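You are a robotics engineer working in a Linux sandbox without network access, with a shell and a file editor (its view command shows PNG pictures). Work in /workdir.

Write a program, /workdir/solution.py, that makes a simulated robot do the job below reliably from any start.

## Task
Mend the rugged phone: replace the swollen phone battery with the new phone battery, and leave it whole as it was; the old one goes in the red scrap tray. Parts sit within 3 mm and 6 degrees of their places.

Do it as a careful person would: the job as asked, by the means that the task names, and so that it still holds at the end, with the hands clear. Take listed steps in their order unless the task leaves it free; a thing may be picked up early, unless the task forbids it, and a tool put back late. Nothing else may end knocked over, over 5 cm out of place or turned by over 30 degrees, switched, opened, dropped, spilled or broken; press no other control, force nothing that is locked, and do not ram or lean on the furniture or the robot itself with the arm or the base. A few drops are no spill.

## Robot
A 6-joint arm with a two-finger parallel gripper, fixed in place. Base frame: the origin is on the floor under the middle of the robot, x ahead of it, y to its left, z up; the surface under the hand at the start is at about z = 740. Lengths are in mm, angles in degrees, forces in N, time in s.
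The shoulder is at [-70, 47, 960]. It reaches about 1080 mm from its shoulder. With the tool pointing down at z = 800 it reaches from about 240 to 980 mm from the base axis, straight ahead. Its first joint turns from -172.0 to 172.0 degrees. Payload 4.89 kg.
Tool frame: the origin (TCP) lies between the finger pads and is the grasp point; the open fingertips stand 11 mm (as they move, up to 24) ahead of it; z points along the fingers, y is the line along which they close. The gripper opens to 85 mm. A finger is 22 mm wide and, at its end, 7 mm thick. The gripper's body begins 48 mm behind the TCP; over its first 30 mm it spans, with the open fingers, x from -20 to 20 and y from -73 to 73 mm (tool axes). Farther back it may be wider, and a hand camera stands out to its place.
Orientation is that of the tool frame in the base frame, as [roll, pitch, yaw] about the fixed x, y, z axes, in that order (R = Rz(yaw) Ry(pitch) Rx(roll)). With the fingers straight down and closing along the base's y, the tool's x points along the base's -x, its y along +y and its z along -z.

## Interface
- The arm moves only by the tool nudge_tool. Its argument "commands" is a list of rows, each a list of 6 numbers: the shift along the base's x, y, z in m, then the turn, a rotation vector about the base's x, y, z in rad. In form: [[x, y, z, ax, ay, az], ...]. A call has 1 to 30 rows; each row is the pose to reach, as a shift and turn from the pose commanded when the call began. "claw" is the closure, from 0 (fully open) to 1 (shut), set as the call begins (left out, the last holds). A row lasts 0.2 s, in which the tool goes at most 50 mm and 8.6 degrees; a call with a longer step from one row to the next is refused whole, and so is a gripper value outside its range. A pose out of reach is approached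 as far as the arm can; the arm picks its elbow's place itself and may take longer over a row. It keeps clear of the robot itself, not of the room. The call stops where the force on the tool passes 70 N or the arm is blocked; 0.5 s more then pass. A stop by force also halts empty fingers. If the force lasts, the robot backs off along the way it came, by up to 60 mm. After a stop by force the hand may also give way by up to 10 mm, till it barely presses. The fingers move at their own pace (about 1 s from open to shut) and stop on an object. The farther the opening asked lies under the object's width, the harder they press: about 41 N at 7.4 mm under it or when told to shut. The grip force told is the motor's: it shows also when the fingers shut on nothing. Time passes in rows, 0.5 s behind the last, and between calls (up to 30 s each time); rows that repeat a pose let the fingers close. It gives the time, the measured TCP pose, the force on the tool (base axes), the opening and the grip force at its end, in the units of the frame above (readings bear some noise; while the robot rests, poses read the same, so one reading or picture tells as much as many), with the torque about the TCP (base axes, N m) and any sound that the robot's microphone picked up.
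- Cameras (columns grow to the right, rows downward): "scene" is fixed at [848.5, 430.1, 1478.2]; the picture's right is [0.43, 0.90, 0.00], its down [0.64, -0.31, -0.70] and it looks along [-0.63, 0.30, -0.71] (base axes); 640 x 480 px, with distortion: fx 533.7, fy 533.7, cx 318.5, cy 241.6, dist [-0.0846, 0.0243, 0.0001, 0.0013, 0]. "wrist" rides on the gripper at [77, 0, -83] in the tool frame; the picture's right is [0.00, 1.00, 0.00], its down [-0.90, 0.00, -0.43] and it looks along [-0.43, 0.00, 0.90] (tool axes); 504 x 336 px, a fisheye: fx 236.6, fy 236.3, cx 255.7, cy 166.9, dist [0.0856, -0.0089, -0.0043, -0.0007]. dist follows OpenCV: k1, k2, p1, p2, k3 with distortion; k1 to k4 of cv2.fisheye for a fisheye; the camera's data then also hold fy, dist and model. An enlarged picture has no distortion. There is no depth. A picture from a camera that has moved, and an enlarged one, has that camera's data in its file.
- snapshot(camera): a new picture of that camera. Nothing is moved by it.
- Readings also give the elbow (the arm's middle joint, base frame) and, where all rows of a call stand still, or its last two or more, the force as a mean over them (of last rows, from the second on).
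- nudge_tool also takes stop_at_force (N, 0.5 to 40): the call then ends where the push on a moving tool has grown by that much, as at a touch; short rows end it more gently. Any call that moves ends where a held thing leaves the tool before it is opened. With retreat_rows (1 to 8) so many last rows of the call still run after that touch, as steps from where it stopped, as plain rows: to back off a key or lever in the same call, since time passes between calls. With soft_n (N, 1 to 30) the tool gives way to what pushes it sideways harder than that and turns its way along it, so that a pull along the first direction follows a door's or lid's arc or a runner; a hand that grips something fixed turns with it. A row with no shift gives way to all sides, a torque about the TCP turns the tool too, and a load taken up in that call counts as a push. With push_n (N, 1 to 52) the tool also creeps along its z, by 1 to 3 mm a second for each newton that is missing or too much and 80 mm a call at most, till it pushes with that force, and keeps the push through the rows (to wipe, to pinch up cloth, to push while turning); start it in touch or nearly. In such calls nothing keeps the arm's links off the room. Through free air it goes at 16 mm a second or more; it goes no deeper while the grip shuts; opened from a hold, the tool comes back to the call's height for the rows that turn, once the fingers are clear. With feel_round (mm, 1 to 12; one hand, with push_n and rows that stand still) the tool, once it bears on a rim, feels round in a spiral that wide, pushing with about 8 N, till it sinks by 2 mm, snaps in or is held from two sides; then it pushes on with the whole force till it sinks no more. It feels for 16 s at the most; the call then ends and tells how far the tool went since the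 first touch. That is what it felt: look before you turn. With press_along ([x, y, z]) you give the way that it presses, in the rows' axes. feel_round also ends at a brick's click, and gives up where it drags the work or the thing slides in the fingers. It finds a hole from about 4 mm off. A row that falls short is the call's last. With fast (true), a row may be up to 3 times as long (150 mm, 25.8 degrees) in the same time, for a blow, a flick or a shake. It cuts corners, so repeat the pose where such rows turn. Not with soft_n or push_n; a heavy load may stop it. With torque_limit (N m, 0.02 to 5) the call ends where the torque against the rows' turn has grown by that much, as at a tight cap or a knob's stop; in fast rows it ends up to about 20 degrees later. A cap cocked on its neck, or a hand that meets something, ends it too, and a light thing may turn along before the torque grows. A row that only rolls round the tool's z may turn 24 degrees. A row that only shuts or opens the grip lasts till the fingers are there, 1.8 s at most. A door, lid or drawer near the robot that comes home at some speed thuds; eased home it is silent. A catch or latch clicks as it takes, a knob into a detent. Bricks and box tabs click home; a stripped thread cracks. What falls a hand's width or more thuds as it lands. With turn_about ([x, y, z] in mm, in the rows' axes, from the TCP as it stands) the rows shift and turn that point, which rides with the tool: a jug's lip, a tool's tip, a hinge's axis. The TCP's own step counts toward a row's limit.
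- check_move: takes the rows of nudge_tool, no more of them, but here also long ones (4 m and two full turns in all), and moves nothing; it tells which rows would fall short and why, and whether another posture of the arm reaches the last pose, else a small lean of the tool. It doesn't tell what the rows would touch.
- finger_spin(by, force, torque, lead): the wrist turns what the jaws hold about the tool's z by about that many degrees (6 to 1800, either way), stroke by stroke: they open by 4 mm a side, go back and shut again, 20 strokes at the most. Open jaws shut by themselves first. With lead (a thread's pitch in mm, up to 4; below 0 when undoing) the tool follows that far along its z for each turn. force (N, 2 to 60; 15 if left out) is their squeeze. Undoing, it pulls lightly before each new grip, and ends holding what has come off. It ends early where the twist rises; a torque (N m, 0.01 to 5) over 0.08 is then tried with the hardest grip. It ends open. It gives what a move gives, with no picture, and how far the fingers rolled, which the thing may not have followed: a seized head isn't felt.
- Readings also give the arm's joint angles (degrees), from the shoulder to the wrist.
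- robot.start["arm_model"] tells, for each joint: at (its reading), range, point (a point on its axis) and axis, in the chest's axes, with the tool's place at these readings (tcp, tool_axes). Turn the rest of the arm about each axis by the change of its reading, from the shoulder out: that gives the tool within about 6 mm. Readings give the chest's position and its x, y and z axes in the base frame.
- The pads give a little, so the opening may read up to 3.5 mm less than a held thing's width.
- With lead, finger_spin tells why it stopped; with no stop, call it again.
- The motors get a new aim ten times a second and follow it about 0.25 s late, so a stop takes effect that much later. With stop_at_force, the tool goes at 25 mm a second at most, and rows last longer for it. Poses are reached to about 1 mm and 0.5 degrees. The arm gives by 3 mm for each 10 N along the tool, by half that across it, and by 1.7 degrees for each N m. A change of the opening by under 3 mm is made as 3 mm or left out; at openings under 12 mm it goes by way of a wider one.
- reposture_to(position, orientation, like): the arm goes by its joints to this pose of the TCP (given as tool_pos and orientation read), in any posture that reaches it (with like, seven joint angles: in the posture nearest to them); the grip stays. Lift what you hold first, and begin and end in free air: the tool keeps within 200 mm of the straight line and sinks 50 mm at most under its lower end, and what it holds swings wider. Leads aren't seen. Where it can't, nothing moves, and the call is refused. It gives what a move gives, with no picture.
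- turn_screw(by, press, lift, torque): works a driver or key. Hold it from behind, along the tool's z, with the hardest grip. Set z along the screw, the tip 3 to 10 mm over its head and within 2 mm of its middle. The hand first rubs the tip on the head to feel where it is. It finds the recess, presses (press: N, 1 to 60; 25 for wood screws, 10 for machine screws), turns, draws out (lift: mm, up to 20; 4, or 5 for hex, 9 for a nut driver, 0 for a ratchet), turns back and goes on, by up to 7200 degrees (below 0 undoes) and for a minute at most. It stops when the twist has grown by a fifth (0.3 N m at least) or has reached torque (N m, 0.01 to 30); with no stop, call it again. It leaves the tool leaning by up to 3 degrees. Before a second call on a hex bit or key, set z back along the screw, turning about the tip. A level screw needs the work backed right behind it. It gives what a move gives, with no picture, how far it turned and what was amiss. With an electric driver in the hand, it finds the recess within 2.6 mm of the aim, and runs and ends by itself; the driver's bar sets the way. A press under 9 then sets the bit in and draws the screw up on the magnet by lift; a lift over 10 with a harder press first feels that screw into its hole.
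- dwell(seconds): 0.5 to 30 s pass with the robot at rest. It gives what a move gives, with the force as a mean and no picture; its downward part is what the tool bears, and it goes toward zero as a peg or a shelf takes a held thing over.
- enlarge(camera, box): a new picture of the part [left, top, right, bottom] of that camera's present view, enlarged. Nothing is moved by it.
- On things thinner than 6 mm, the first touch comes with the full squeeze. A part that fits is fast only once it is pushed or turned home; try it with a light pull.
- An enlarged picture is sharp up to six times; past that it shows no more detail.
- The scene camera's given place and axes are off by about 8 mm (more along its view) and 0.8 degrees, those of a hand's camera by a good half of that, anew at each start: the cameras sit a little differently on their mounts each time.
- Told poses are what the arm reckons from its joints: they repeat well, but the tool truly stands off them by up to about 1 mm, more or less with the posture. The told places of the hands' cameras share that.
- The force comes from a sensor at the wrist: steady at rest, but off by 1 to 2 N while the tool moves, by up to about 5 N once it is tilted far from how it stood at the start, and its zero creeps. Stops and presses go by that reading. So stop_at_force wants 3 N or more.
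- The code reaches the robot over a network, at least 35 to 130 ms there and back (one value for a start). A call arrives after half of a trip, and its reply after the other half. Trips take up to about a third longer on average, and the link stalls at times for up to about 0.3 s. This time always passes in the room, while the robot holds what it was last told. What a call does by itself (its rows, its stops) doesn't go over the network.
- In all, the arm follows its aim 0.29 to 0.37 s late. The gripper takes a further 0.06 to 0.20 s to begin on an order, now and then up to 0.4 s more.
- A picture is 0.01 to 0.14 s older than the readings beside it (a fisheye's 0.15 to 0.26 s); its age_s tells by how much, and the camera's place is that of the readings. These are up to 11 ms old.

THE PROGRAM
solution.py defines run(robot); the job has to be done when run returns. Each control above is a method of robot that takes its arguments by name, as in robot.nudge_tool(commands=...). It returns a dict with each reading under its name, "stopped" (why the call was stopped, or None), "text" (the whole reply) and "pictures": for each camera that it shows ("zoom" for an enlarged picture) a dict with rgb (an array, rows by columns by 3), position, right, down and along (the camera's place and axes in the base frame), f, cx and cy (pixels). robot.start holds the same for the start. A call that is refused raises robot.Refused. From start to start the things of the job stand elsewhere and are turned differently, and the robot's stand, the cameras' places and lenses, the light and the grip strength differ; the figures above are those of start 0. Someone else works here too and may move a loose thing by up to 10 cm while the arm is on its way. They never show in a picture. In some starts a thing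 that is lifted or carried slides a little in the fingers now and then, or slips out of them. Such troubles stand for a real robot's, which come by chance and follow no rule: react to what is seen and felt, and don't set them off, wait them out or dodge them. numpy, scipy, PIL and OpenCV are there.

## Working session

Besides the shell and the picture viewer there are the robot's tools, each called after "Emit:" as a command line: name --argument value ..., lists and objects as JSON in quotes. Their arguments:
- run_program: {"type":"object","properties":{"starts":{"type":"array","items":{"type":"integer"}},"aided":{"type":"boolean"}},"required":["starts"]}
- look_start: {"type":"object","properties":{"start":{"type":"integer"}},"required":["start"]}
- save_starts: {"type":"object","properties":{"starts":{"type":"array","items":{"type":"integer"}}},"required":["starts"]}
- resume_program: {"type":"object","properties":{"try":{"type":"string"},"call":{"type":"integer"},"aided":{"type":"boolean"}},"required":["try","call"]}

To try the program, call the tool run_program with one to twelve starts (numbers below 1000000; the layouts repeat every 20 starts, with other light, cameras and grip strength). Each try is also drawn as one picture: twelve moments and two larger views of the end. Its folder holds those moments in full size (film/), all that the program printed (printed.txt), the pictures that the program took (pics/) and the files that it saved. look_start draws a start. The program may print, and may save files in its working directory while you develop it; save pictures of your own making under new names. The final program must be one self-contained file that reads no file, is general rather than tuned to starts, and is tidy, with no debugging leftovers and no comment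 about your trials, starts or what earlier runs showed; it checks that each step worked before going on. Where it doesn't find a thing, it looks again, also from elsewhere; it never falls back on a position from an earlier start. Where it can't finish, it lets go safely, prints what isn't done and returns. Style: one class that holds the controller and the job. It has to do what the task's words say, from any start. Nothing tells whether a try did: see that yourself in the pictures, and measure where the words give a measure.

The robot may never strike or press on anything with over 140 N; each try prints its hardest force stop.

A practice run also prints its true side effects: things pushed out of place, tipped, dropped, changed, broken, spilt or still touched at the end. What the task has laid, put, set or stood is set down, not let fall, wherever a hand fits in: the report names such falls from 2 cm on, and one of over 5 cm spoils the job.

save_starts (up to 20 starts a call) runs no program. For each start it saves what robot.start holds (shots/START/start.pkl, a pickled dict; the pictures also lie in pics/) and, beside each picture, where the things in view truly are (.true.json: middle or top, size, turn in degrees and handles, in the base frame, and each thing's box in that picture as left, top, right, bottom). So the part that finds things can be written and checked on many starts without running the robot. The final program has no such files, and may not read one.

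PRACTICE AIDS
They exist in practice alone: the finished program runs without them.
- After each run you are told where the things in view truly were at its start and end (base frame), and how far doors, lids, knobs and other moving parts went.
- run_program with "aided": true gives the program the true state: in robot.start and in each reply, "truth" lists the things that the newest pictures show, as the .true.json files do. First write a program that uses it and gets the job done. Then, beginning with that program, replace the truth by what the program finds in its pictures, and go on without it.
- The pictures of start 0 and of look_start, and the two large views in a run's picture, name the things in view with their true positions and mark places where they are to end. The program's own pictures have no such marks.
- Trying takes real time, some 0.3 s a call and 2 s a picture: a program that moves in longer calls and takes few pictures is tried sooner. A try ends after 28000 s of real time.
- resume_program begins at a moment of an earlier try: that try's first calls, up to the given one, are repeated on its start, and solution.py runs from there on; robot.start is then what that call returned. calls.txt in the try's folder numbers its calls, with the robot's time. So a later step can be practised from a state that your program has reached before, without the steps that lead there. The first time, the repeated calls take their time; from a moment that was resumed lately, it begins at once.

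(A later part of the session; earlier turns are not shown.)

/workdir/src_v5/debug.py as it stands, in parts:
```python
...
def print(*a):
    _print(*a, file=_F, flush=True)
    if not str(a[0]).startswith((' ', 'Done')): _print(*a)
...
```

```bash
cd /workdir && for s in 1 2 3 4 6 9; do echo "== $s"; grep -E "CROWD|PLAN|Trying|HEIGHT| IN$" runs/028_start$s/log.txt | cut -c1-230; done; echo; sed -n '/CROWD battery/,/PLUG IN/p' runs/028_start6/log.txt | cut -c1-200 | sed -n 30,110p
```

```text
== 1
  PLAN 0s back cover axis 1 grasp [0.01, 0.26, 40.11, 0.0, -0.0, -0.02] room 1.0 goal [-0.0, -236.0, 18.11, 0.0, -0.0, -0.0] part [0.0, -236.0, -22.0, 0.0, 0.0, -0.0]
  PLAN 0s connector shield axis 1 grasp [-22.59, 0.25, 25.08, -0.0, -0.0, -0.01] room 1.0 goal [-152.0, -116.0, 3.08, 0.0, -0.0, -0.0] part [-150.0, -116.0, -22.0, 0.0, 0.0, -0.0]
  PLAN 0s battery connector axis 1 grasp [-26.83, 0.21, 28.7, -0.0, -0.0, -0.01] room 2.2 goal [32.0, -116.0, 6.7, 0.0, -0.0, -0.0] part [32.5, -116.0, -22.0, 0.0, 0.0, -0.0]
CROWD battery connector gap 12.0 -25
  PLAN 0s back cover axis 1 grasp [1.18, -235.53, 18.11, -0.0, -0.0, -4.77] room 1.0 goal [15.31, -171.61, 18.11, 0.0, -0.0, -24.97] part [15.31, -171.61, -22.0, 0.0, 0.0, -24.97]
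  PLAN 1s battery connector axis 1 grasp [50.0, -115.24, 0.9, -0.0, 55.0, 0.02] room -0.3 goal [105.09, -102.0, 0.9, 0.0, 55.0, 0.0] part [86.5, -102.0, -22.0, 0.0, 0.0, -0.0]
  HEIGHT 1.26 [0.26, 0.48, 1.26, 0.1, -0.34, 0.01]
PLUG IN
CROWD connector shield gap 15.8 0
  PLAN 0s back cover axis 1 grasp [31.84, -267.27, 18.11, 0.0, -0.0, -25.51] room 1.0 goal [-150.48, -195.56, 18.11, 0.0, 0.0, 0.02] part [-150.48, -195.56, -22.0, 0.0, 0.0, 0.02]
  PLAN 2s connector shield axis 0 grasp [-150.58, -115.12, 7.71, 0.0, 0.0, 90.1] room 2.2 goal [-26.0, -120.0, 7.71, 0.0, -0.0, 90.0] part [-26.0, -120.0, -22.0, -0.0, 0.0, -0.0]
  HEIGHT 2.49 [-0.84, -0.37, 2.49, -0.27, 0.27, -0.35]
  HEIGHT 5.73 [0.09, 0.83, 5.73, 0.04, -0.03, 0.09]
  HEIGHT 5.75 [0.24, -0.45, 5.75, -0.14, -0.18, -0.0]
  HEIGHT 2.62 [-0.91, -0.13, 2.62, -0.23, -0.07, -0.47]
  HEIGHT 5.50 [0.61, 0.72, 5.5, -0.22, 0.31, 0.05]
  HEIGHT 5.24 [0.03, -0.82, 5.24, -0.51, -0.21, -0.03]
Trying again: the connector shield didn't go in.
  HEIGHT 1.13 [-0.18, 0.11, 1.13, 0.32, -0.08, 0.03]
SHIELD IN
  HEIGHT 1.25 [-0.11, 0.16, 1.25, 0.0, 0.01, -0.1]
== 2
  PLAN 0s back cover axis 1 grasp [0.21, -0.02, 40.11, -0.0, -0.0, -0.01] room 1.0 goal [0.0, -236.0, 18.11, -0.0, -0.0, -0.0] part [0.0, -236.0, -22.0, 0.0, 0.0, -0.0]
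  PLAN 0s connector shield axis 1 grasp [-22.9, 0.43, 25.07, -0.0, -0.0, -0.12] room 1.0 goal [-152.0, -116.0, 3.08, -0.0, -0.0, -0.0] part [-150.0, -116.0, -22.0, 0.0, 0.0, 0.0]
  PLAN 0s battery connector axis 1 grasp [-27.27, 0.13, 28.7, 0.0, 0.0, -0.05] room 2.2 goal [32.0, -116.0, 6.7, -0.0, -0.0, -0.0] part [32.5, -116.0, -22.0, -0.0, 0.0, 0.0]
CROWD battery connector gap 17.5 25
  PLAN 0s back cover axis 1 grasp [0.24, -236.03, 18.11, 0.0, -0.0, 0.02] room 1.0 goal [48.98, -177.36, 18.11, 0.0, -0.0, 25.02] part [48.98, -177.36, -22.0, 0.0, 0.0, 25.02]
  PLAN 2s battery connector axis 1 grasp [24.84, -116.04, 4.0, -0.0, -0.0, 0.01] room 1.5 goal [-29.5, -102.0, 4.0, 0.0, -0.0, -0.0] part [-21.5, -102.0, -22.0, 0.0, 0.0, -0.0]
  HEIGHT 1.42 [0.28, 0.36, 1.42, -0.2, -0.01, 0.18]
PLUG IN
CROWD connector shield gap 16.5 0
  PLAN 0s back cover axis 1 grasp [48.4, -177.44, 18.11, 0.0, -0.0, 24.87] room 1.0 goal [-150.69, -196.65, 18.11, 0.0, -0.0, 0.07] part [-150.69, -196.65, -22.0, 0.0, 0.0, 0.07]
  PLAN 2s connector shield axis 0 grasp [-150.95, -115.86, 7.71, 0.0, 0.0, 90.09] room 2.2 goal [-26.0, -120.0, 7.71, 0.0, -0.0, 90.0] part [-26.0, -120.0, -22.0, 0.0, 0.0, 0.0]
  HEIGHT 1.12 [0.08, -0.12, 1.12, 0.01, -0.07, -0.23]
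SHIELD IN
  HEIGHT 1.01 [-0.12, 0.45, 1.01, -0.0, 0.24, 0.0]
== 3
  PLAN 0s back cover axis 1 grasp [0.05, 0.03, 40.11, -0.0, -0.0, -0.0] room 1.0 goal [6.0, -220.0, 18.11, 0.0, -0.0, -0.0] part [6.0, -220.0, -22.0, 0.0, 0.0, -0.0]
  PLAN 0s connector shield axis 1 grasp [-22.81, 0.15, 25.08, -0.0, -0.0, -0.03] room 1.0 goal [-134.0, -120.0, 3.08, 0.0, -0.0, -0.0] part [-132.0, -120.0, -22.0, 0.0, 0.0, -0.0]
  PLAN 0s battery connector axis 1 grasp [-27.31, 0.2, 28.7, 0.0, -0.0, -0.04] room 2.2 goal [32.0, -116.0, 6.7, 0.0, -0.0, -0.0] part [32.5, -116.0, -22.0, 0.0, 0.0, -0.0]
CROWD battery connector gap 11.0 -25
  PLAN 0s back cover axis 1 grasp [6.22, -220.85, 18.11, -0.0, -0.0, -0.01] room 1.0 goal [15.48, -170.73, 18.11, 0.0, -0.0, -24.97] part [15.48, -170.73, -22.0, 0.0, 0.0, -24.97]
  PLAN 1s battery connector axis 1 grasp [50.26, -115.81, 0.9, -0.0, 55.0, 0.08] room -1.2 goal [105.09, -108.0, 0.9, 0.0, 55.0, 0.0] part [86.5, -108.0, -22.0, 0.0, 0.0, -0.0]
  HEIGHT 1.13 [0.02, 0.48, 1.13, 0.1, -0.17, -0.1]
PLUG IN
CROWD connector shield gap 6.2 -25
  PLAN 0s back cover axis 1 grasp [15.04, -171.22, 18.11, 0.0, 0.0, -24.87] room 1.0 goal [-148.78, -189.68, 18.11, 0.0, -0.0, -25.04] part [-148.78, -189.68, -22.0, 0.0, 0.0, -25.04]
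  PLAN 1s connector shield axis 0 grasp [-132.76, -120.27, 7.71, 0.0, 0.0, 90.08] room 2.2 goal [-28.0, -120.0, 7.71, 0.0, -0.0, 90.0] part [-28.0, -120.0, -22.0, -0.0, 0.0, 0.0]
  HEIGHT 1.48 [0.03, 0.04, 1.48, 0.11, -0.39, 0.36]
SHIELD IN
  PLAN 2s back cover axis 1 grasp [-149.28, -190.36, 23.89, -1.57, 0.0, 154.94] room 2.2 goal [44.9, -236.0, 20.09, 0.0, 2.56, 0.0] part [44.0, -236.0, -22.0, -0.0, 0.0, 180.0]
  HEIGHT 0.74 [0.21, 0.4, 0.74, -0.0, -0.19, -0.16]
== 4
  PLAN 0s back cover axis 1 grasp [-0.04, -0.04, 40.11, 0.0, 0.0, -0.0] room 1.0 goal [0.0, -236.0, 18.11, 0.0, -0.0, -0.0] part [0.0, -236.0, -22.0, 0.0, 0.0, -0.0]
  PLAN 0s connector shield axis 1 grasp [-22.99, 0.39, 25.08, -0.0, -0.0, -0.05] room 1.0 goal [-152.0, -116.0, 3.08, 0.0, -0.0, -0.0] part [-150.0, -116.0, -22.0, 0.0, 0.0, 0.0]
  PLAN 0s battery connector axis 1 grasp [-27.68, 0.18, 28.7, -0.0, 0.0, -0.04] room 2.2 goal [32.0, -116.0, 6.7, 0.0, -0.0, -0.0] part [32.5, -116.0, -22.0, -0.0, 0.0, 0.0]
CROWD battery connector gap 18.9 25
  PLAN 0s back cover axis 1 grasp [-0.53, -236.12, 18.11, 0.0, -0.0, 0.01] room 1.0 goal [48.57, -178.68, 18.11, 0.0, -0.0, 24.95] part [48.57, -178.68, -22.0, 0.0, 0.0, 24.95]
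  PLAN 2s battery connector axis 1 grasp [28.68, -116.02, 2.5, 0.0, -0.0, -0.06] room 0.5 goal [-25.5, -104.0, 2.5, 0.0, -0.0, -0.0] part [-21.5, -104.0, -22.0, 0.0, 0.0, -0.0]
  HEIGHT 1.59 [0.03, 0.2, 1.59, -0.0, -0.03, -0.14]
PLUG IN
CROWD connector shield gap 11.7 0
  PLAN 0s back cover axis 1 grasp [48.76, -178.88, 18.11, 0.0, -0.0, 25.38] room 1.0 goal [-149.42, -192.09, 18.11, 0.0, -0.0, 0.09] part [-149.42, -192.09, -22.0, 0.0, 0.0, 0.09]
  PLAN 1s connector shield axis 0 grasp [-149.75, -115.97, 7.71, 0.0, 0.0, 90.1] room 2.2 goal [-24.0, -120.0, 7.71, 0.0, -0.0, 90.0] part [-24.0, -120.0, -22.0, -0.0, 0.0, 0.0]
  HEIGHT 1.35 [-0.34, -0.33, 1.35, 0.22, -0.18, -0.18]
SHIELD IN
  HEIGHT 1.14 [-0.36, 0.29, 1.14, -0.0, -0.05, -0.06]
== 6
  PLAN 0s back cover axis 1 grasp [0.06, 0.16, 40.11, -0.0, -0.0, -0.01] room 1.0 goal [0.0, -236.0, 18.11, -0.0, -0.0, 0.0] part [0.0, -236.0, -22.0, -0.0, 0.0, -0.0]
  PLAN 0s connector shield axis 1 grasp [-22.88, 0.02, 25.08, -0.0, 0.0, -0.07] room 1.0 goal [-152.0, -114.0, 3.08, -0.0, -0.0, 0.0] part [-150.0, -114.0, -22.0, 0.0, 0.0, -0.0]
  PLAN 0s battery connector axis 1 grasp [-27.31, 0.22, 28.7, -0.0, -0.0, -0.03] room 2.2 goal [32.0, -114.0, 6.7, -0.0, -0.0, 0.0] part [32.5, -114.0, -22.0, -0.0, 0.0, -0.0]
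CROWD battery connector gap 10.8 0
  PLAN 0s back cover axis 1 grasp [-0.31, -235.88, 18.11, 0.0, 0.0, 0.02] room 1.0 goal [32.9, -168.84, 18.11, 0.0, -0.0, 0.05] part [32.9, -168.84, -22.0, 0.0, 0.0, 0.05]
  PLAN 2s battery connector axis 0 grasp [40.11, -113.34, 5.4, 0.0, 0.0, 90.07] room 2.2 goal [154.0, -96.0, 5.4, 0.0, 0.0, 90.0] part [146.5, -96.0, -22.0, -0.0, 0.0, -0.0]
  HEIGHT 1.70 [-0.06, 0.0, 1.7, 0.0, -0.3, -0.16]
PLUG IN
CROWD connector shield gap 15.3 0
  PLAN 0s back cover axis 1 grasp [32.54, -168.72, 18.11, 0.0, -0.0, -0.01] room 1.0 goal [-149.99, -193.59, 18.11, -0.0, -0.0, -0.03] part [-149.99, -193.59, -22.0, 0.0, 0.0, -0.03]
  PLAN 1s connector shield axis 0 grasp [-150.14, -114.03, 7.71, 0.0, 0.0, 89.87] room 2.2 goal [-20.0, -120.0, 7.71, 0.0, 0.0, 90.0] part [-20.0, -120.0, -22.0, -0.0, 0.0, -0.0]
  HEIGHT 1.19 [-0.04, 0.11, 1.19, 0.31, -0.16, 0.12]
SHIELD IN
  HEIGHT 1.49 [0.26, 0.17, 1.49, 0.0, -0.05, -0.07]
== 9
  PLAN 0s back cover axis 1 grasp [0.2, 0.16, 40.11, 0.0, -0.0, 0.06] room 1.0 goal [0.0, -236.0, 18.11, 0.0, -0.0, -0.0] part [0.0, -236.0, -22.0, 0.0, 0.0, -0.0]
  PLAN 0s connector shield axis 1 grasp [-22.94, 0.23, 25.08, 0.0, 0.0, -0.03] room 1.0 goal [-146.0, -120.0, 3.08, 0.0, -0.0, -0.0] part [-144.0, -120.0, -22.0, 0.0, 0.0, -0.0]
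  PLAN 0s battery connector axis 1 grasp [-27.32, 0.1, 28.7, 0.0, -0.0, 0.03] room 2.2 goal [32.0, -114.0, 6.7, 0.0, -0.0, -0.0] part [32.5, -114.0, -22.0, 0.0, 0.0, -0.0]
CROWD battery connector gap 12.4 0
  PLAN 0s back cover axis 1 grasp [0.07, -235.84, 18.11, 0.0, -0.0, 0.04] room 1.0 goal [32.44, -171.36, 18.11, 0.0, 0.0, 0.03] part [32.44, -171.36, -22.0, 0.0, 0.0, 0.03]
  PLAN 2s battery connector axis 0 grasp [39.71, -114.09, 5.4, 0.0, 0.0, 90.0] room 2.2 goal [150.0, -94.0, 5.4, 0.0, -0.0, 90.0] part [142.5, -94.0, -22.0, 0.0, 0.0, -0.0]
  HEIGHT 1.18 [0.02, 0.66, 1.18, -0.2, -0.17, 0.21]
PLUG IN
CROWD connector shield gap 16.8 0
  PLAN 0s back cover axis 1 grasp [32.51, -171.04, 18.11, 0.0, -0.0, 0.05] room 1.0 goal [-143.04, -201.51, 18.11, 0.0, -0.0, 0.16] part [-143.04, -201.51, -22.0, 0.0, 0.0, 0.16]
  PLAN 2s connector shield axis 0 grasp [-143.29, -120.15, 7.71, 0.0, 0.0, 90.16] room 2.2 goal [-18.0, -122.0, 7.71, 0.0, -0.0, 90.0] part [-18.0, -122.0, -22.0, -0.0, 0.0, -0.0]
  HEIGHT 1.40 [0.0, -0.29, 1.4, 0.31, -0.19, -0.14]
SHIELD IN
  HEIGHT 1.10 [-0.57, -0.27, 1.1, 0.0, 0.19, 0.03]

  > observe battery connector
  > measure battery connector
    #112 t166 [42.55, -113.29, 57.7, -0.2, 0.2, 0.34] err [-0.4, 0.0, -0.3] F [-0.3, 0.0, -0.2] op 85.3 0.0 j6 52.1  
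    #113 t167 [42.62, -113.65, 53.2, -0.1, 0.2, 0.24] err [-0.6, -0.3, 0.2] F [-0.4, -0.3, 0.4] op 85.3 0.1 j6 52.1  
      fit battery connector marks pic [22] 0.15 score 1.00 [32.61, -113.35, -21.99, 0.0, -0.01, 0.07]
      likeness 1.44
      fit battery connector marks pic [22] 10 score 1.00 [32.5, -113.37, -21.69, -0.14, -0.43, 0.07]
  MEASURE battery connector [32.61, -113.35, -22.0, 0.0, 0.0, 0.07]
  > plan_transfer battery connector
  > can_reach
  REACH True
  PLAN 2s battery connector axis 0 grasp [40.11, -113.34, 5.4, 0.0, 0.0, 90.07] room 2.2 goal [154.0, -96.0, 5.4, 0.0, 0.0, 90.0] part [146.5, -96.0, -22.0, -0.0, 0.0, -0.0]
  > pick
    #116 t170 [42.4, -113.43, 58.4, -0.0, 0.1, 0.24] err [-0.6, 0.0, 0.4] F [-0.2, 0.3, -0.1] op 85.3 0.1 j6 52.1  
    #117 t173 [40.21, -113.51, 58.3, 0.0, 0.1, 90.34] err [-0.1, -0.2, 0.3] F [-0.3, 0.0, -0.6] op 36.4 0.0 j6 -37.7  
    #118 t175 [40.14, -113.58, 17.0, -0.0, 0.1, 90.14] err [-0.2, -0.2, -0.2] F [-0.1, -0.1, 0.3] op 36.4 0.1 j6 -37.5  
    #119 t176 [40.14, -113.58, 17.0, -0.0, 0.1, 90.14] err [-0.2, -0.2, -0.2] F [0.5, 0.2, 0.0] op 36.4 0.1 j6 -37.5  
    #120 t178 [40.0, -113.44, 5.2, -0.0, 0.1, 90.14] err [-0.2, 0.0, -0.2] F [-0.1, 0.1, -0.1] op 36.4 0.1 j6 -37.5  
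    #121 t180 [40.0, -113.44, 5.2, -0.0, 0.1, 90.14] err [-0.2, 0.0, -0.2] F [0.0, 0.1, 0.0] op 26.6 14.8 j6 -37.5  
    #122 t182 [39.79, -113.65, 15.6, -0.1, 0.0, 90.14] err [-0.5, 0.0, 0.2] F [-0.2, -0.1, 0.1] op 26.6 15.4 j6 -37.5  
  > set_down
    #123 t183 [40.21, -113.65, 46.2, -0.0, 0.1, 90.14] err [-0.2, -0.3, -0.0] F [0.0, 0.1, -0.3] op 26.6 15.0 j6 -37.5  
    #124 t186 [153.8, -96.47, 46.1, -0.1, 0.1, 90.14] err [-0.4, -0.1, -0.1] F [-0.5, 0.4, 0.0] op 26.6 14.7 j6 -45.3  
    #125 t188 [153.94, -96.19, 14.9, -0.1, 0.1, 90.14] err [-0.1, 0.0, -0.3] F [-0.1, 0.2, 0.2] op 26.6 15.1 j6 -45.3  
    #126 t190 [153.66, -96.33, 5.1, -0.0, 0.1, 90.14] err [0.0, 0.0, 0.0] F [-0.3, 0.3, 0.6] op 26.6 15.6 j6 -45.3 stopped in row 9: the force on the tool changed by as much as was asked; the commande
  > release
    #127 t192 [153.66, -96.33, 5.1, -0.1, 0.1, 90.14] err [0.0, 0.0, 0.0] F [0.1, 0.3, 0.1] op 35.3 0.0 j6 -45.3  
    #128 t194 [153.8, -96.33, 19.5, -0.1, 0.1, 90.14] err [0.1, -0.1, -0.1] F [-0.2, 0.2, -0.5] op 35.3 0.0 j6 -45.3  
  > observe battery connector
  > measure battery connector
    #129 t194 [153.87, -96.4, 58.3, -0.1, 0.0, 90.14] err [0.1, -0.2, 0.3] F [-0.2, 0.2, -0.1] op 35.3 0.1 j6 -45.3  
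    #130 t198 [156.21, -96.6, 58.0, -0.1, 0.2, 0.04] err [-0.2, -0.3, -0.0] F [-0.1, 0.4, -0.4] op 85.3 0.0 j6 44.6  
    #131 t199 [156.21, -96.75, 52.9, -0.1, 0.2, 0.24] err [-0.3, -0.4, -0.1] F [-0.3, 0.0, 0.1] op 85.3 0.1 j6 44.5  
      fit battery connector marks pic [23] 0.15 score 1.00 [146.25, -96.25, -21.99, -0.0, -0.01, -0.02]
      likeness 1.41
      fit battery connector marks pic [23] 10 score 1.00 [146.09, -96.27, -21.6, -0.09, -0.34, -0.02]
  MEASURE battery connector [146.25, -96.25, -22.0, 0.0, 0.0, -0.02]
  > pick
    #133 t200 [156.21, -96.75, 58.3, -0.1, 0.2, 0.14] err [-0.3, -0.4, 0.3] F [-0.1, 0.3, -0.2] op 85.3 0.1 j6 44.5  
    #134 t201 [145.74, -95.78, 58.4, 0.0, -0.0, 0.14] err [0.3, 0.3, 0.4] F [-0.1, -0.4, 0.3] op 27.4 0.0 j6 45.3  
    #135 t203 [145.53, -95.99, 17.2, 0.0, -0.0, 0.14] err [0.0, 0.3, -0.3] F [-0.2, 0.0, 0.4] op 27.4 0.0 j6 45.3  
    #136 t204 [145.53, -95.99, 17.3, 0.0, -0.0, 0.14] err [0.0, 0.3, -0.2] F [0.2, 0.1, 1.0] op 27.4 0.0 j6 45.3  
    #137 t206 [145.53, -96.14, 6.2, 0.0, -0.0, 0.14] err [-0.1, 0.2, -0.5] F [0.3, 0.1, 0.2] op 27.4 0.1 j6 45.3  
    #138 t208 [145.46, -96.21, 6.3, 0.0, -0.0, 0.14] err [-0.2, 0.2, -0.4] F [0.3, -0.2, 0.5] op 18.0 40.9 j6 45.3  
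  > check_grip
      fit battery connector marks pic [24] 0.2 score 1.00 [146.17, -96.08, -21.98, 0.0, -0.07, -0.06]
      fit battery connector marks pic [24] 0.5 score 1.00 [146.47, -96.09, -22.34, -0.0, -0.41, -0.04]
      fit battery connector marks pic [24] 0.5 score 0.45 [146.24, -96.19, -24.09, -0.0, -0.1, 0.1]
      fit battery connector marks pic [24] 0.5 score 0.23 [146.25, -96.31, -25.37, 0.0, -0.02, -0.05]
      fit battery connector marks pic [24] 0.5 score 0.20 [146.25, -96.38, -26.59, 0.0, -0.0, -0.2]
      fit battery connector marks pic [24] 0.5 score 0.18 [146.25, -96.44, -27.78, 0.01, -0.01, -0.3]
      fit battery connector marks pic [24] 0.5 score 0.15 [146.25, -96.47, -28.98, 0.01, -0.01, -0.49]
      fit battery connector marks pic [24] 0.5 score 0.27 [139.75, -96.12, -22.01, -0.0, 0.01, 0.09]
      fit battery connector marks pic [24] 0.5 score 0.31 [140.75, -96.1, -22.01, -0.0, 0.01, 0.02]
      fit battery connector marks pic [24] 0.5 score 0.36 [141.75, -96.1, -22.01, -0.0, 0.01, 0.01]
      fit battery connector marks pic [24] 0.5 score 0.41 [142.75, -96.09, -22.01, -0.0, 0.01, -0.01]
      fit battery connector marks pic [24] 0.5 score 0.47 [143.75, -96.09, -22.01, -0.0, 0.01, 0.0]
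      fit battery connector marks pic [24] 0.5 score 0.56 [144.73, -96.09, -22.04, -0.0, -0.05, 0.0]
      fit battery connector marks pic [24] 0.5 score 1.00 [145.89, -96.08, -21.68, -0.0, -0.16, -0.05]
      fit battery connector marks pic [24] 0.5 score 1.00 [146.56, -96.09, -22.36, -0.0, -0.52, -0.04]
      fit battery connector marks pic [24] 0.5 score 0.49 [147.72, -96.09, -22.06, -0.0, -0.03, -0.02]
      fit battery connector marks pic [24] 0.5 score 0.44 [148.75, -96.09, -22.01, -0.0, 0.01, -0.02]
      fit battery connector marks pic [24] 0.5 score 0.39 [149.75, -96.09, -22.01, -0.0, 0.01, -0.03]
      fit battery connector marks pic [24] 0.5 score 0.33 [150.75, -96.1, -22.0, -0.0, 0.01, -0.0]
      fit battery connector marks pic [24] 0.5 score 0.29 [151.75, -96.1, -22.0, -0.0, 0.01, 0.02]
      fit battery connector marks pic [24] 0.5 score 0.24 [152.75, -96.1, -22.01, -0.0, 0.01, 0.01]
  GRIP battery connector [0.72, 0.13, -28.28, 0.0, -0.07, -0.2]
    #140 t211 [145.95, -95.99, 17.0, 0.0, -0.0, 0.14] err [0.3, 0.0, 0.3] F [-0.2, -0.1, 0.1] op 18.0 41.4 j6 45.3  
  > insert
    #141 t212 [145.74, -96.07, 47.3, 0.0, -0.0, 0.14] err [0.1, 0.1, 0.0] F [-0.4, 0.1, -0.4] op 18.0 40.6 j6 45.3  
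    #142 t215 [-27.32, -0.05, 47.4, 0.0, -0.0, 0.14] err [0.0, -0.2, 0.1] F [0.2, -0.4, 0.3] op 18.0 40.8 j6 64.4  
    #143 t217 [-26.96, -0.12, 42.3, 0.0, -0.0, 0.14] err [0.2, -0.5, 0.0] F [0.0, 0.3, 0.4] op 18.0 41.3 j6 64.4  
  > check_grip
      fit battery connector marks pic [25] 0.5 score 0.97 [-26.24, 0.01, 14.0, 0.0, -0.3, -0.16]
      fit battery connector marks pic [25] 0.5 score 0.97 [-26.0, 0.01, 13.66, 0.0, -0.34, -0.15]
      fit battery connector marks pic [25] 0.5 score 0.54 [-26.22, -0.02, 11.97, 0.0, -0.09, -0.09]
      fit battery connector marks pic [25] 0.5 score 0.31 [-26.24, -0.03, 10.72, 0.0, -0.14, -0.13]
      fit battery connector marks pic [25] 0.5 score 0.15 [-26.24, -0.07, 9.48, 0.0, -0.12, -0.26]
      fit battery connector marks pic [25] 0.5 score 0.11 [-26.24, 0.17, 8.24, -0.0, -0.08, 0.29]
      fit battery connector marks pic [25] 0.5 score 0.08 [-26.24, 0.19, 7.03, -0.0, -0.08, 0.45]
      fit battery connector marks pic [25] 0.5 score 0.21 [-32.75, 0.01, 13.97, 0.0, -0.03, -0.12]
```

```bash
cd /workdir && python3 - <<'E'
import glob,re,collections,numpy as np
D=collections.defaultdict(list)
for f in sorted(glob.glob('runs/*/log.txt')):
    n=int(f.split('/')[1][:3])
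    if n<12: continue
    L=open(f).read().splitlines(); part=None
    for i,l in enumerate(L):
        m=re.match(r'  GRIP ([a-z ]+) \[',l)
        if m: part=m.group(1)
        m=re.match(r'  HEIGHT (\S+) (.*)',l)
        if m:
            nxt=[]
            for k in L[i+1:i+9]:
                if k.startswith('  > '): nxt.append(k); break
                nxt.append(k)
            ok=any('> release' in k for k in nxt)
            D[part].append((float(m.group(1)),ok,f.split('/')[1],m.group(2)))
for p,v in D.items():
    h=np.array([x[0] for x in v if x[1]]); print(p,len(v),'ok',len(h),np.percentile(h,[0,5,50,95,100]).round(2))
    for x in sorted(v):
        if not x[1]: print('    ',x)
E
sed -n '/CROWD connector shield/,/SHIELD IN/p' runs/028_start1/log.txt | grep -v "      fit.* 0.5 score" | cut -c1-220 | sed -n 40,110p
```

```text
None 75 ok 68 [-0.53 -0.29  1.14  1.47  1.78]
     (2.79, False, '014_start15', '[-0.71, -0.66, 2.79, 0.07, 0.29, 0.03]')
     (2.85, False, '014_start15', '[-0.57, 0.28, 2.85, -0.0, 0.27, -0.15]')
     (3.02, False, '014_start15', '[-1.29, -0.26, 3.02, 0.09, 0.17, 0.32]')
     (4.86, False, '014_start17', '[-0.17, 0.82, 4.86, 0.11, 0.12, 0.01]')
     (5.49, False, '014_start15', '[-0.23, 0.23, 5.49, -0.11, -0.03, 0.15]')
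     (5.81, False, '014_start15', '[-0.27, 0.61, 5.81, -0.02, 0.39, -0.0]')
     (6.03, False, '014_start15', '[1.08, 0.29, 6.03, -0.01, -0.24, -0.21]')
new battery 53 ok 49 [-0.54 -0.42 -0.13  0.24  1.29]
     (3.13, False, '022_start118', '[0.63, -0.03, 3.13, -0.11, -0.36, -0.14]')
     (3.63, False, '020_start9', '[0.65, -0.84, 3.63, -0.13, -0.34, 0.38]')
     (3.81, False, '020_start9', '[1.83, -0.38, 3.81, -0.04, -0.32, -0.12]')
     (3.89, False, '020_start9', '[0.97, -0.37, 3.89, -0.02, -0.31, -0.22]')
battery connector 55 ok 55 [0.64 0.85 1.31 1.57 1.7 ]
connector shield 73 ok 55 [0.28 0.49 1.1  1.43 1.7 ]
     (2.49, False, '028_start1', '[-0.84, -0.37, 2.49, -0.27, 0.27, -0.35]')
     (2.62, False, '028_start1', '[-0.91, -0.13, 2.62, -0.23, -0.07, -0.47]')
     (4.81, False, '021_start106', '[-0.7, 0.34, 4.81, -0.3, -0.03, 0.14]')
     (5.02, False, '021_start106', '[0.92, -0.06, 5.02, -0.4, -0.33, 0.14]')
     (5.1, False, '021_start106', '[-0.13, -0.05, 5.1, -0.2, 0.27, -0.36]')
     (5.1, False, '021_start106', '[0.37, 0.78, 5.1, -0.1, 0.27, 0.13]')
     (5.11, False, '021_start106', '[-0.32, -0.92, 5.11, 0.1, 0.07, -0.47]')
     (5.11, False, '021_start106', '[-0.56, 0.9, 5.11, -0.3, -0.03, 0.14]')
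     (5.24, False, '028_start1', '[0.03, -0.82, 5.24, -0.51, -0.21, -0.03]')
     (5.5, False, '028_start1', '[0.61, 0.72, 5.5, -0.22, 0.31, 0.05]')
     (5.69, False, '021_start106', '[-1.44, -0.03, 5.69, -0.5, 0.12, -0.13]')
     (5.73, False, '028_start1', '[0.09, 0.83, 5.73, 0.04, -0.03, 0.09]')
     (5.75, False, '028_start1', '[0.24, -0.45, 5.75, -0.14, -0.18, -0.0]')
     (5.9, False, '021_start106', '[0.39, 0.21, 5.9, -0.3, -0.18, -0.03]')
     (6.0, False, '021_start106', '[-0.03, -1.39, 6.0, -0.4, -0.18, -0.13]')
     (6.09, False, '021_start106', '[0.75, -0.22, 6.09, -0.2, 0.12, 0.47]')
     (6.19, False, '021_start106', '[0.14, 0.84, 6.19, 0.0, 0.22, -0.13]')
     (6.19, False, '021_start106', '[0.4, 0.01, 6.19, 0.2, 0.12, -0.03]')
back cover 61 ok 55 [0.63 0.78 1.09 1.36 1.49]
     (0.21, False, '021_start107', '[0.06, 0.58, 0.21, 0.0, -0.12, 0.17]')
     (0.21, False, '021_start107', '[0.62, -0.45, 0.21, 0.1, 0.08, -0.03]')
     (0.71, False, '021_start107', '[-0.34, 0.18, 0.71, 0.0, -0.12, 0.27]')
     (1.21, False, '021_start107', '[0.59, -0.12, 1.21, 0.0, -0.02, 0.07]')
     (1.41, False, '021_start107', '[0.26, -0.25, 1.41, 0.1, -0.12, 0.07]')
     (2.01, False, '021_start107', '[-0.01, 0.38, 2.01, 0.0, -0.02, 0.07]')
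    #184 t269 [-151.17, -195.53, 57.7, 0.1, 0.2, 0.17] err [-0.1, 0.1, -0.4] F [-0.8, -0.2, 0.3] op 43.7 0.0 j6 52.2  
    #185 t272 [20.44, -179.73, 238.1, 0.1, 0.1, 0.17] err [0.4, 0.3, 0.1] F [-0.9, 0.1, 0.5] op 85.2 0.0 j6 36.0  
  SPOTS [[-26.0, -120.0], [-26.0, -180.0], [-28.0, -240.0]]
  > observe connector shield
  > measure connector shield
    #187 t274 [-140.52, -115.13, 58.5, -0.0, 0.1, 0.17] err [-0.0, 0.2, 0.5] F [-0.5, -0.1, 0.8] op 85.2 0.0 j6 57.9  
    #188 t275 [-140.42, -115.23, 53.0, 0.1, 0.2, 0.17] err [0.1, 0.1, -0.0] F [-0.6, 0.0, 0.8] op 85.2 0.1 j6 57.8  
      fit connector shield marks pic [33] 0.15 score 0.90 [-150.58, -115.12, -22.03, -0.0, 0.01, 0.1]
      likeness 1.69
      likeness 0.50
      fit connector shield marks pic [33] 10 score 0.94 [-150.78, -115.22, -22.36, -0.52, 1.33, -0.13]
  MEASURE connector shield [-150.58, -115.12, -22.0, 0.0, 0.0, 0.1]
  > plan_transfer connector shield
  > can_reach
  REACH True
  PLAN 2s connector shield axis 0 grasp [-150.58, -115.12, 7.71, 0.0, 0.0, 90.1] room 2.2 goal [-26.0, -120.0, 7.71, 0.0, -0.0, 90.0] part [-26.0, -120.0, -22.0, -0.0, 0.0, -0.0]
  > pick
    #191 t278 [-140.22, -115.43, 58.4, 0.1, 0.2, 0.17] err [0.3, -0.1, 0.4] F [-0.5, 0.0, 0.1] op 85.2 0.1 j6 57.8  
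    #192 t282 [-149.82, -114.93, 58.4, -0.1, -0.1, 90.37] err [0.8, 0.2, 0.4] F [0.3, -0.3, 0.7] op 34.4 0.1 j6 -31.1  
    #193 t283 [-150.02, -115.43, 19.6, -0.1, -0.1, 90.17] err [0.6, -0.3, -0.1] F [-0.6, -0.1, 1.0] op 34.4 0.1 j6 -31.0  
    #194 t284 [-150.02, -115.43, 19.7, -0.1, -0.1, 90.17] err [0.6, -0.3, -0.0] F [-0.2, 0.0, 1.1] op 34.4 0.1 j6 -31.0  
    #195 t285 [-150.82, -114.83, 19.6, -0.1, -0.1, 90.17] err [0.2, 0.1, -0.1] F [-0.3, -0.1, 0.7] op 34.4 0.0 j6 -30.8  
    #196 t287 [-150.72, -114.53, 8.0, -0.1, -0.1, 90.17] err [0.3, 0.4, 0.3] F [-0.7, -0.2, 0.9] op 34.4 0.1 j6 -30.8  
    #197 t289 [-150.72, -114.63, 8.1, -0.1, -0.1, 90.17] err [0.3, 0.3, 0.4] F [-0.5, 0.0, 1.0] op 26.0 31.0 j6 -30.8  
    #198 t291 [-151.02, -114.73, 17.3, -0.1, -0.1, 90.17] err [-0.0, 0.2, -0.4] F [-0.3, 0.2, 0.4] op 26.0 30.7 j6 -30.8  
  > set_down
    #199 t292 [-151.02, -114.83, 49.0, -0.1, -0.1, 90.17] err [-0.0, 0.1, -0.2] F [-0.1, 0.0, 0.1] op 26.0 31.1 j6 -30.8  
    #200 t295 [-25.72, -119.6, 48.9, -0.1, -0.1, 90.17] err [0.3, -0.1, -0.3] F [-0.9, -0.1, 0.4] op 26.0 31.3 j6 -44.2  
    #201 t297 [-25.82, -119.5, 18.5, -0.1, -0.1, 90.17] err [0.2, -0.0, 0.3] F [-0.3, 0.0, 0.5] op 26.0 31.2 j6 -44.2  
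    #202 t300 [-25.62, -119.5, 8.0, -0.1, -0.1, 90.17] err [0.0, 0.0, 0.0] F [-0.4, 0.3, 1.2] op 26.0 30.7 j6 -44.2 stopped in row 10: the force on the tool changed by as much as was asked; the commanded po 
  > release
    #203 t302 [-25.62, -119.5, 8.0, -0.1, -0.1, 90.17] err [0.0, 0.0, 0.0] F [0.0, 0.4, 0.5] op 33.5 0.0 j6 -44.2  
    #204 t303 [-25.82, -119.7, 24.9, -0.1, -0.1, 90.17] err [-0.2, -0.2, -0.1] F [-0.5, -0.3, 0.1] op 33.5 0.2 j6 -44.2  
  > observe connector shield
  > measure connector shield
    #205 t304 [-25.62, -119.7, 58.4, -0.2, -0.1, 90.17] err [0.0, -0.2, 0.3] F [0.2, 0.2, -0.2] op 33.5 0.1 j6 -44.2  
    #206 t307 [-15.62, -119.61, 57.8, -0.2, 0.2, -0.03] err [-0.1, 0.4, -0.2] F [-0.4, 0.3, 0.5] op 84.9 0.1 j6 45.1  
    #207 t308 [-15.92, -120.01, 52.5, -0.2, 0.1, 0.17] err [-0.4, -0.0, -0.5] F [-0.5, -0.2, 0.7] op 84.9 0.1 j6 45.0  
      fit connector shield marks pic [34] 0.15 score 0.69 [-25.66, -120.25, -22.03, 0.0, 0.01, 0.53]
      likeness 1.67
      likeness 0.55
      fit connector shield marks pic [34] 10 score 0.98 [-25.8, -120.36, -22.66, -0.25, 1.38, 0.27]
  MEASURE connector shield [-25.66, -120.25, -22.0, 0.0, 0.0, 0.53]
  > pick
    #209 t309 [-15.92, -120.21, 58.0, -0.2, 0.2, 0.17] err [-0.4, -0.2, -0.0] F [-0.3, 0.2, -0.1] op 84.9 0.0 j6 45.0  
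    #210 t310 [-27.42, -120.6, 58.0, 0.2, -0.1, 0.17] err [0.2, -0.3, -0.0] F [-0.4, 0.6, 0.3] op 66.0 0.1 j6 45.9  
    #211 t312 [-27.62, -120.2, 15.5, 0.2, -0.1, 0.17] err [0.0, 0.1, -0.1] F [-0.1, 0.2, 0.8] op 66.0 0.0 j6 45.9  
    #212 t313 [-27.62, -120.1, 15.6, 0.2, -0.1, 0.17] err [0.0, 0.2, 0.0] F [0.0, 0.3, 0.9] op 66.0 0.1 j6 45.9  
    #213 t315 [-27.52, -119.9, 3.2, 0.2, -0.1, 0.17] err [0.1, 0.4, 0.1] F [-0.3, 0.0, 0.9] op 66.0 0.1 j6 45.9  
    #214 t317 [-27.52, -119.9, 3.2, 0.2, -0.1, 0.17] err [0.1, 0.4, 0.1] F [-0.3, 0.2, 0.7] op 56.7 30.7 j6 45.9  
  > check_grip
      fit connector shield marks pic [35] 0.2 score 0.87 [-25.69, -119.49, -22.04, 0.01, 0.05, 0.26]
  GRIP connector shield [1.79, 0.31, -25.24, -0.19, 0.15, 0.09]
    #216 t320 [-27.62, -120.2, 13.0, 0.2, -0.1, 0.17] err [0.0, 0.1, -0.1] F [0.2, 0.0, 0.0] op 56.7 29.8 j6 45.9  
  > insert
    #217 t321 [-27.32, -120.1, 44.5, -0.2, 0.1, 0.17] err [0.3, 0.2, 0.2] F [-0.2, 0.3, -0.1] op 56.7 30.5 j6 46.0  
    #218 t323 [-23.15, -0.2, 44.2, 0.5, 0.1, -0.33] err [-0.7, -0.1, -0.0] F [0.0, 0.0, 0.2] op 56.7 30.4 j6 54.5  
    #219 t325 [-22.85, -0.4, 39.4, 0.5, 0.1, -0.33] err [-0.4, -0.3, 0.2] F [-0.7, 0.2, 0.1] op 56.7 30.7 j6 54.4  
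  > check_grip
      fit connector shield marks pic [36] 5 score 0.77 [-19.2, -0.18, 13.81, 0.34, -0.03, -0.75]
  GRIP connector shield [3.69, 0.02, -25.58, -0.16, -0.13, -0.42]
    #221 t326 [-23.85, 0.6, 32.3, 0.1, 0.3, 0.17] err [0.4, 0.5, 0.7] F [-0.2, 0.2, 0.2] op 56.7 30.6 j6 54.1  
    #222 t328 [-24.35, -0.6, 31.9, 0.1, 0.3, 0.17] err [0.1, -0.4, 0.3] F [0.0, 0.2, 0.8] op 56.7 30.5 j6 54.1  
    #223 t329 [-24.65, 0.9, 31.9, 0.1, 0.3, 0.17] err [-0.2, 0.6, 0.3] F [-0.3, 0.0, 0.5] op 56.7 30.7 j6 54.2  
    #224 t330 [-24.35, -0.4, 31.9, 0.1, 0.3, 0.17] err [-0.2, -0.2, 0.3] F [0.1, 0.2, 0.1] op 56.7 30.8 j6 54.1  
    #225 t332 [-24.65, -0.4, 30.2, 0.1, 0.3, 0.17] err [0.0, 0.0, 0.0] F [-0.5, 0.3, 0.6] op 56.7 31.0 j6 54.1 stopped in row 4: the force on the tool changed by as much as was asked; the commanded pos 
    #226 t333 [-25.05, -0.1, 28.3, 0.1, 0.4, 0.17] err [-0.4, 0.3, 1.0] F [-1.2, -0.2, 2.1] op 56.7 30.3 j6 54.1  
    #227 t334 [-24.95, -0.1, 28.1, -0.1, 0.4, 0.07] err [-0.3, 0.3, 3.1] F [-3.3, -3.4, 8.7] op 56.7 30.2 j6 54.1  
  > height_over
  HEIGHT 2.49 [-0.84, -0.37, 2.49, -0.27, 0.27, -0.35]
    #228 t336 [-24.35, 0.7, 37.6, 0.5, 0.1, 0.67] err [-0.1, 0.6, 0.0] F [-0.3, 0.1, 0.1] op 56.7 31.3 j6 53.6  
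```

```bash
cd /workdir && sed -n '/CROWD connector shield/,/SHIELD IN/p' runs/028_start1/log.txt | grep -v "      fit.* 0.5 score" | cut -c1-200 | sed -n 110,200p; cat show.py
```

```text
    #228 t336 [-24.35, 0.7, 37.6, 0.5, 0.1, 0.67] err [-0.1, 0.6, 0.0] F [-0.3, 0.1, 0.1] op 56.7 31.3 j6 53.6  
  > check_grip
  GRIP connector shield [3.69, -0.05, -25.57, -0.16, -0.13, -0.48]
    #230 t338 [-24.25, 0.4, 32.2, 0.5, 0.1, 0.57] err [-0.0, 0.2, 0.6] F [-0.3, 0.0, 0.5] op 56.7 30.6 j6 53.6  
    #231 t339 [-24.15, 0.9, 31.4, 0.5, 0.1, 0.67] err [0.0, 0.0, 0.0] F [-0.1, 0.3, 0.9] op 56.7 30.8 j6 53.6 stopped in row 3: the force on the tool changed by as much as was asked; the commanded pos
    #232 t341 [-24.15, 1.0, 31.3, 0.2, 0.1, 0.57] err [0.0, 0.1, 2.8] F [-1.4, -0.5, 8.1] op 56.7 30.6 j6 53.7  
  > height_over
  HEIGHT 5.73 [0.09, 0.83, 5.73, 0.04, -0.03, 0.09]
    #233 t343 [-23.55, -0.4, 37.3, 0.2, 0.1, 0.57] err [0.7, -0.6, -0.3] F [-0.5, 0.5, 0.4] op 56.7 30.4 j6 53.7  
  > check_grip
  GRIP connector shield [3.7, -0.04, -25.55, -0.14, -0.18, -0.47]
    #235 t344 [-23.75, -0.2, 31.8, 0.2, 0.1, 0.57] err [-0.3, -0.4, 0.2] F [-0.2, 0.1, 0.2] op 56.7 31.1 j6 53.7  
    #236 t346 [-22.45, -0.1, 31.7, 0.2, 0.1, 0.57] err [0.7, -0.6, 0.1] F [0.0, -0.1, -0.1] op 56.7 31.2 j6 53.6  
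    #237 t347 [-23.35, 0.9, 31.6, 0.2, 0.1, 0.57] err [0.5, 0.2, 0.0] F [0.3, -0.4, 0.4] op 56.7 30.0 j6 53.7  
    #238 t348 [-23.95, -0.1, 31.8, 0.2, 0.1, 0.57] err [-0.1, -0.3, 0.2] F [0.3, -0.2, 0.6] op 56.7 30.5 j6 53.7  
    #239 t350 [-23.95, -0.1, 31.3, 0.2, 0.1, 0.57] err [0.0, 0.0, 0.0] F [0.3, 0.1, 1.0] op 56.7 30.6 j6 53.7 stopped in row 4: the force on the tool changed by as much as was asked; the commanded pos
    #240 t351 [-24.05, -0.2, 31.3, -0.0, 0.0, 0.47] err [-0.1, -0.1, 2.9] F [-0.7, -0.8, 7.9] op 56.7 30.9 j6 53.8  
  > height_over
  HEIGHT 5.75 [0.24, -0.45, 5.75, -0.14, -0.18, -0.0]
    #241 t353 [-23.75, -0.1, 37.0, -0.0, 0.0, 0.57] err [0.5, -0.3, -0.6] F [-0.1, 0.2, 0.4] op 56.7 30.7 j6 53.8  
  > check_grip
  GRIP connector shield [3.69, -0.04, -25.58, -0.13, -0.17, -0.44]
    #243 t355 [-24.65, 0.5, 30.8, -0.1, 0.1, -0.03] err [0.4, 0.3, -0.8] F [-0.1, -0.3, 0.7] op 56.7 30.4 j6 54.4  
    #244 t356 [-24.75, 0.3, 30.3, -0.1, 0.1, -0.03] err [0.0, 0.0, 0.0] F [-0.1, 0.0, 0.9] op 56.7 30.5 j6 54.4 stopped in row 4: the force on the tool changed by as much as was asked; the commanded p
    #245 t358 [-25.15, 0.1, 28.4, -0.1, 0.1, -0.03] err [-0.4, -0.2, 1.1] F [-0.3, -0.2, 2.4] op 56.7 30.3 j6 54.4  
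    #246 t359 [-25.15, 0.2, 28.2, -0.1, 0.1, -0.03] err [-0.4, -0.1, 3.3] F [-1.2, -1.0, 8.2] op 56.7 30.9 j6 54.4  
  > height_over
  HEIGHT 2.62 [-0.91, -0.13, 2.62, -0.23, -0.07, -0.47]
    #247 t361 [-24.15, -0.0, 38.3, 0.1, 0.5, 0.47] err [0.1, -0.2, 0.7] F [-0.3, -0.1, -0.2] op 56.7 30.4 j6 53.6  
  > check_grip
  GRIP connector shield [3.7, -0.02, -25.56, -0.12, -0.19, -0.42]
    #249 t363 [-24.85, 0.6, 31.9, 0.1, 0.5, 0.47] err [-0.6, -0.4, 0.3] F [-0.5, -0.1, 0.3] op 56.7 30.6 j6 53.7  
    #250 t364 [-23.65, 0.9, 31.9, 0.1, 0.5, 0.47] err [0.1, -0.3, 0.3] F [-0.5, 0.1, 0.5] op 56.7 30.6 j6 53.6  
    #251 t365 [-24.55, 1.4, 31.8, 0.1, 0.5, 0.47] err [-0.4, 0.1, 0.2] F [-0.4, -0.3, 0.6] op 56.7 30.3 j6 53.7  
    #252 t367 [-23.45, 0.8, 31.8, 0.1, 0.5, 0.47] err [0.4, -0.2, 0.2] F [-0.6, 0.2, 0.5] op 56.7 30.7 j6 53.6  
    #253 t368 [-23.45, 0.8, 31.3, 0.1, 0.5, 0.47] err [0.0, 0.0, 0.0] F [-0.3, 0.4, 1.2] op 56.7 31.1 j6 53.6 stopped in row 4: the force on the tool changed by as much as was asked; the commanded pos
    #254 t370 [-23.45, 1.0, 31.1, -0.1, 0.5, 0.47] err [0.0, 0.2, 2.6] F [-1.3, 0.2, 8.0] op 56.7 30.5 j6 53.7  
  > height_over
  HEIGHT 5.50 [0.61, 0.72, 5.5, -0.22, 0.31, 0.05]
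    #255 t371 [-24.75, 0.4, 37.4, -0.1, 0.0, 0.57] err [-0.5, 0.2, -0.2] F [-0.2, -0.7, -0.1] op 56.7 30.7 j6 53.9  
  > check_grip
  GRIP connector shield [3.69, -0.03, -25.56, -0.11, -0.21, -0.5]
    #257 t373 [-25.15, -0.1, 31.4, -0.1, 0.0, 0.47] err [-1.0, 0.5, -0.2] F [-0.2, 0.0, 0.9] op 56.7 30.8 j6 53.9  
    #258 t374 [-24.25, -0.5, 31.2, -0.1, 0.0, 0.57] err [-0.7, 0.5, -0.4] F [-0.1, 0.0, 0.6] op 56.7 30.9 j6 53.8  
    #259 t376 [-24.25, -0.6, 31.0, -0.1, 0.0, 0.57] err [0.0, 0.0, 0.0] F [-0.5, -0.1, 0.9] op 56.7 30.6 j6 53.8 stopped in row 4: the force on the tool changed by as much as was asked; the commanded 
    #260 t377 [-24.25, -0.4, 30.8, -0.4, -0.0, 0.47] err [0.0, 0.2, 2.8] F [-1.2, -0.5, 8.1] op 56.7 30.3 j6 53.9  
  > height_over
  HEIGHT 5.24 [0.03, -0.82, 5.24, -0.51, -0.21, -0.03]
    #261 t379 [-24.25, -0.3, 37.5, 0.3, 0.2, 0.47] err [-0.1, -0.5, -0.1] F [-0.3, -0.1, 0.2] op 56.7 30.8 j6 53.7  
Trying again: the connector shield didn't go in.
  > set_down
    #262 t380 [-24.35, -0.5, 44.6, 0.3, 0.2, 0.47] err [-0.2, -0.7, 0.0] F [0.3, -0.1, 0.1] op 56.7 30.8 j6 53.7  
    #263 t383 [-29.02, -120.0, 44.6, 0.3, 0.2, 0.47] err [0.6, 0.1, 0.0] F [-0.7, 0.2, 0.0] op 56.7 30.7 j6 45.6  
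    #264 t385 [-29.42, -120.6, 13.9, 0.3, 0.2, 0.47] err [0.2, -0.5, 0.3] F [-0.2, 0.0, 0.5] op 56.7 30.3 j6 45.6  
    #265 t387 [-29.22, -120.4, 5.3, 0.3, 0.2, 0.47] err [0.0, 0.0, 0.0] F [-0.2, 0.1, 0.7] op 56.7 30.7 j6 45.6 stopped in row 8: the force on the tool changed by as much as was asked; the commanded p
  > release
    #266 t389 [-29.22, -120.4, 5.3, 0.3, 0.2, 0.47] err [0.0, 0.0, 0.0] F [0.0, -0.1, 0.0] op 65.1 0.0 j6 45.6  
    #267 t390 [-29.12, -120.6, 22.3, 0.3, 0.2, 0.47] err [0.1, -0.2, 0.0] F [-0.1, 0.2, 0.0] op 65.1 0.1 j6 45.6  
  > free_spots connector shield
    #268 t391 [-29.32, -120.5, 58.2, 0.4, 0.1, 0.47] err [-0.1, -0.1, 0.1] F [-0.4, -0.4, 0.2] op 65.1 0.0 j6 45.6  
    #269 t393 [19.84, -180.03, 238.3, -0.1, 0.1, 0.17] err [-0.2, -0.0, 0.3] F [-0.5, 0.0, 0.1] op 85.2 0.0 j6 36.2  
  SPOTS [[-26.0, -216.0], [34.0, -120.0], [34.0, -182.0]]
  > observe connector shield
  > measure connector shield
    #271 t395 [-15.62, -120.11, 58.1, -0.3, 0.1, 0.17] err [-0.0, 0.2, 0.1] F [0.2, -0.2, 0.7] op 85.2 0.1 j6 45.0  
    #272 t396 [-15.62, -120.21, 53.1, -0.1, 0.1, 0.17] err [-0.0, 0.1, 0.1] F [-0.3, 0.3, 0.6] op 85.2 0.0 j6 44.9  
      fit connector shield marks pic [43] 0.15 score 0.75 [-24.51, -119.8, -22.03, 0.0, 0.01, 0.71]
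      likeness 1.68
      likeness 0.53
      fit connector shield marks pic [43] 10 score 0.99 [-24.55, -119.89, -22.72, -0.02, 1.19, 0.51]
  MEASURE connector shield [-24.51, -119.8, -22.0, 0.0, 0.0, 0.71]
  > pick
    #274 t397 [-15.52, -120.11, 57.3, -0.1, 0.1, 0.17] err [0.1, 0.2, -0.7] F [0.0, -0.1, 0.1] op 85.2 0.0 j6 44.9  
    #275 t399 [-26.62, -119.8, 58.3, -0.1, 0.1, 0.67] err [-0.1, 0.0, 0.3] F [0.0, -0.5, 0.2] op 66.3 0.0 j6 45.4  
    #276 t400 [-26.72, -120.1, 15.8, -0.1, 0.1, 0.67] err [-0.2, -0.3, 0.2] F [-0.4, -0.4, 0.5] op 66.3 0.1 j6 45.4  
    #277 t401 [-26.72, -120.1, 15.9, -0.1, 0.1, 0.67] err [-0.2, -0.3, 0.3] F [-0.5, -0.2, 0.7] op 66.3 0.1 j6 45.4  
    #278 t403 [-26.62, -120.3, 3.1, -0.1, 0.1, 0.67] err [-0.1, -0.5, 0.0] F [-0.3, -0.5, 0.6] op 66.3 0.1 j6 45.4  
    #279 t405 [-26.62, -120.3, 3.1, -0.1, 0.1, 0.67] err [-0.1, -0.5, 0.0] F [-0.2, -0.6, 0.8] op 56.7 30.0 j6 45.4  
  > check_grip
      fit connector shield marks pic [44] 0.2 score 0.86 [-24.23, -119.93, -22.02, 0.01, 0.01, 0.94]
  GRIP connector shield [2.44, 0.39, -25.12, 0.11, -0.09, 0.27]
    #281 t408 [-26.62, -120.0, 12.4, -0.1, 0.1, 0.67] err [-0.1, -0.2, -0.7] F [-0.2, 0.0, 0.2] op 56.7 30.5 j6 45.4  
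  > insert
    #282 t409 [-26.32, -120.3, 44.8, -0.1, 0.1, 0.67] err [0.2, -0.5, 0.6] F [-0.6, -0.1, -0.3] op 56.7 29.7 j6 45.4  
    #283 t411 [-23.45, -0.2, 43.6, 0.1, 0.3, -0.33] err [-0.5, -0.1, -0.5] F [0.0, 0.1, 0.1] op 56.7 30.6 j6 54.5  
    #284 t413 [-23.05, -0.3, 38.8, 0.2, 0.3, -0.33] err [-0.1, -0.2, -0.3] F [0.2, -0.4, 0.6] op 56.7 30.3 j6 54.5  
  > check_grip
  GRIP connector shield [2.47, 0.38, -25.16, 0.12, -0.28, 0.37]
    #286 t415 [-23.25, -0.3, 31.4, 0.2, 0.3, -0.33] err [-0.3, -0.2, 0.2] F [-0.1, 0.2, 0.8] op 56.7 30.0 j6 54.5  
    #287 t417 [-23.25, -0.3, 26.5, 0.1, 0.3, -0.33] err [0.0, 0.0, 0.0] F [0.2, -0.3, 0.7] op 56.7 29.9 j6 54.5 stopped in row 7: the force on the tool changed by as much as was asked; the commanded p
    #288 t418 [-23.15, -0.1, 26.3, 0.2, 0.2, -0.33] err [0.1, 0.2, 2.9] F [-0.8, -1.2, 7.7] op 56.7 30.3 j6 54.5  
from vt import *
V,L=loadlog(sys.argv[1]); ims=[]
for n in map(int,sys.argv[2:]):
    es=[e for e in L if n in e['ns']]; r=None
    if es:
        e=max(es,key=lambda e:e['score'])
        for k,c in zip(e['ns'],e['cameras']): V[k].camera=c
        r=fit([V[k] for k in e['ns']],getattr(NAMED[e['name']],e['kind']),e['guess'],e['spread'],e['reach']); print(n,e['name'],r.score,p6(between(e['phone'],r.place)) if e['phone'] is not None else p6(r.place))
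    im=draw(V[n],r,500); cv2.putText(im,str(n),(5,20),0,.7,(0,255,255),2); ims.append(im)
sheet(ims,min(3,len(ims)))
```

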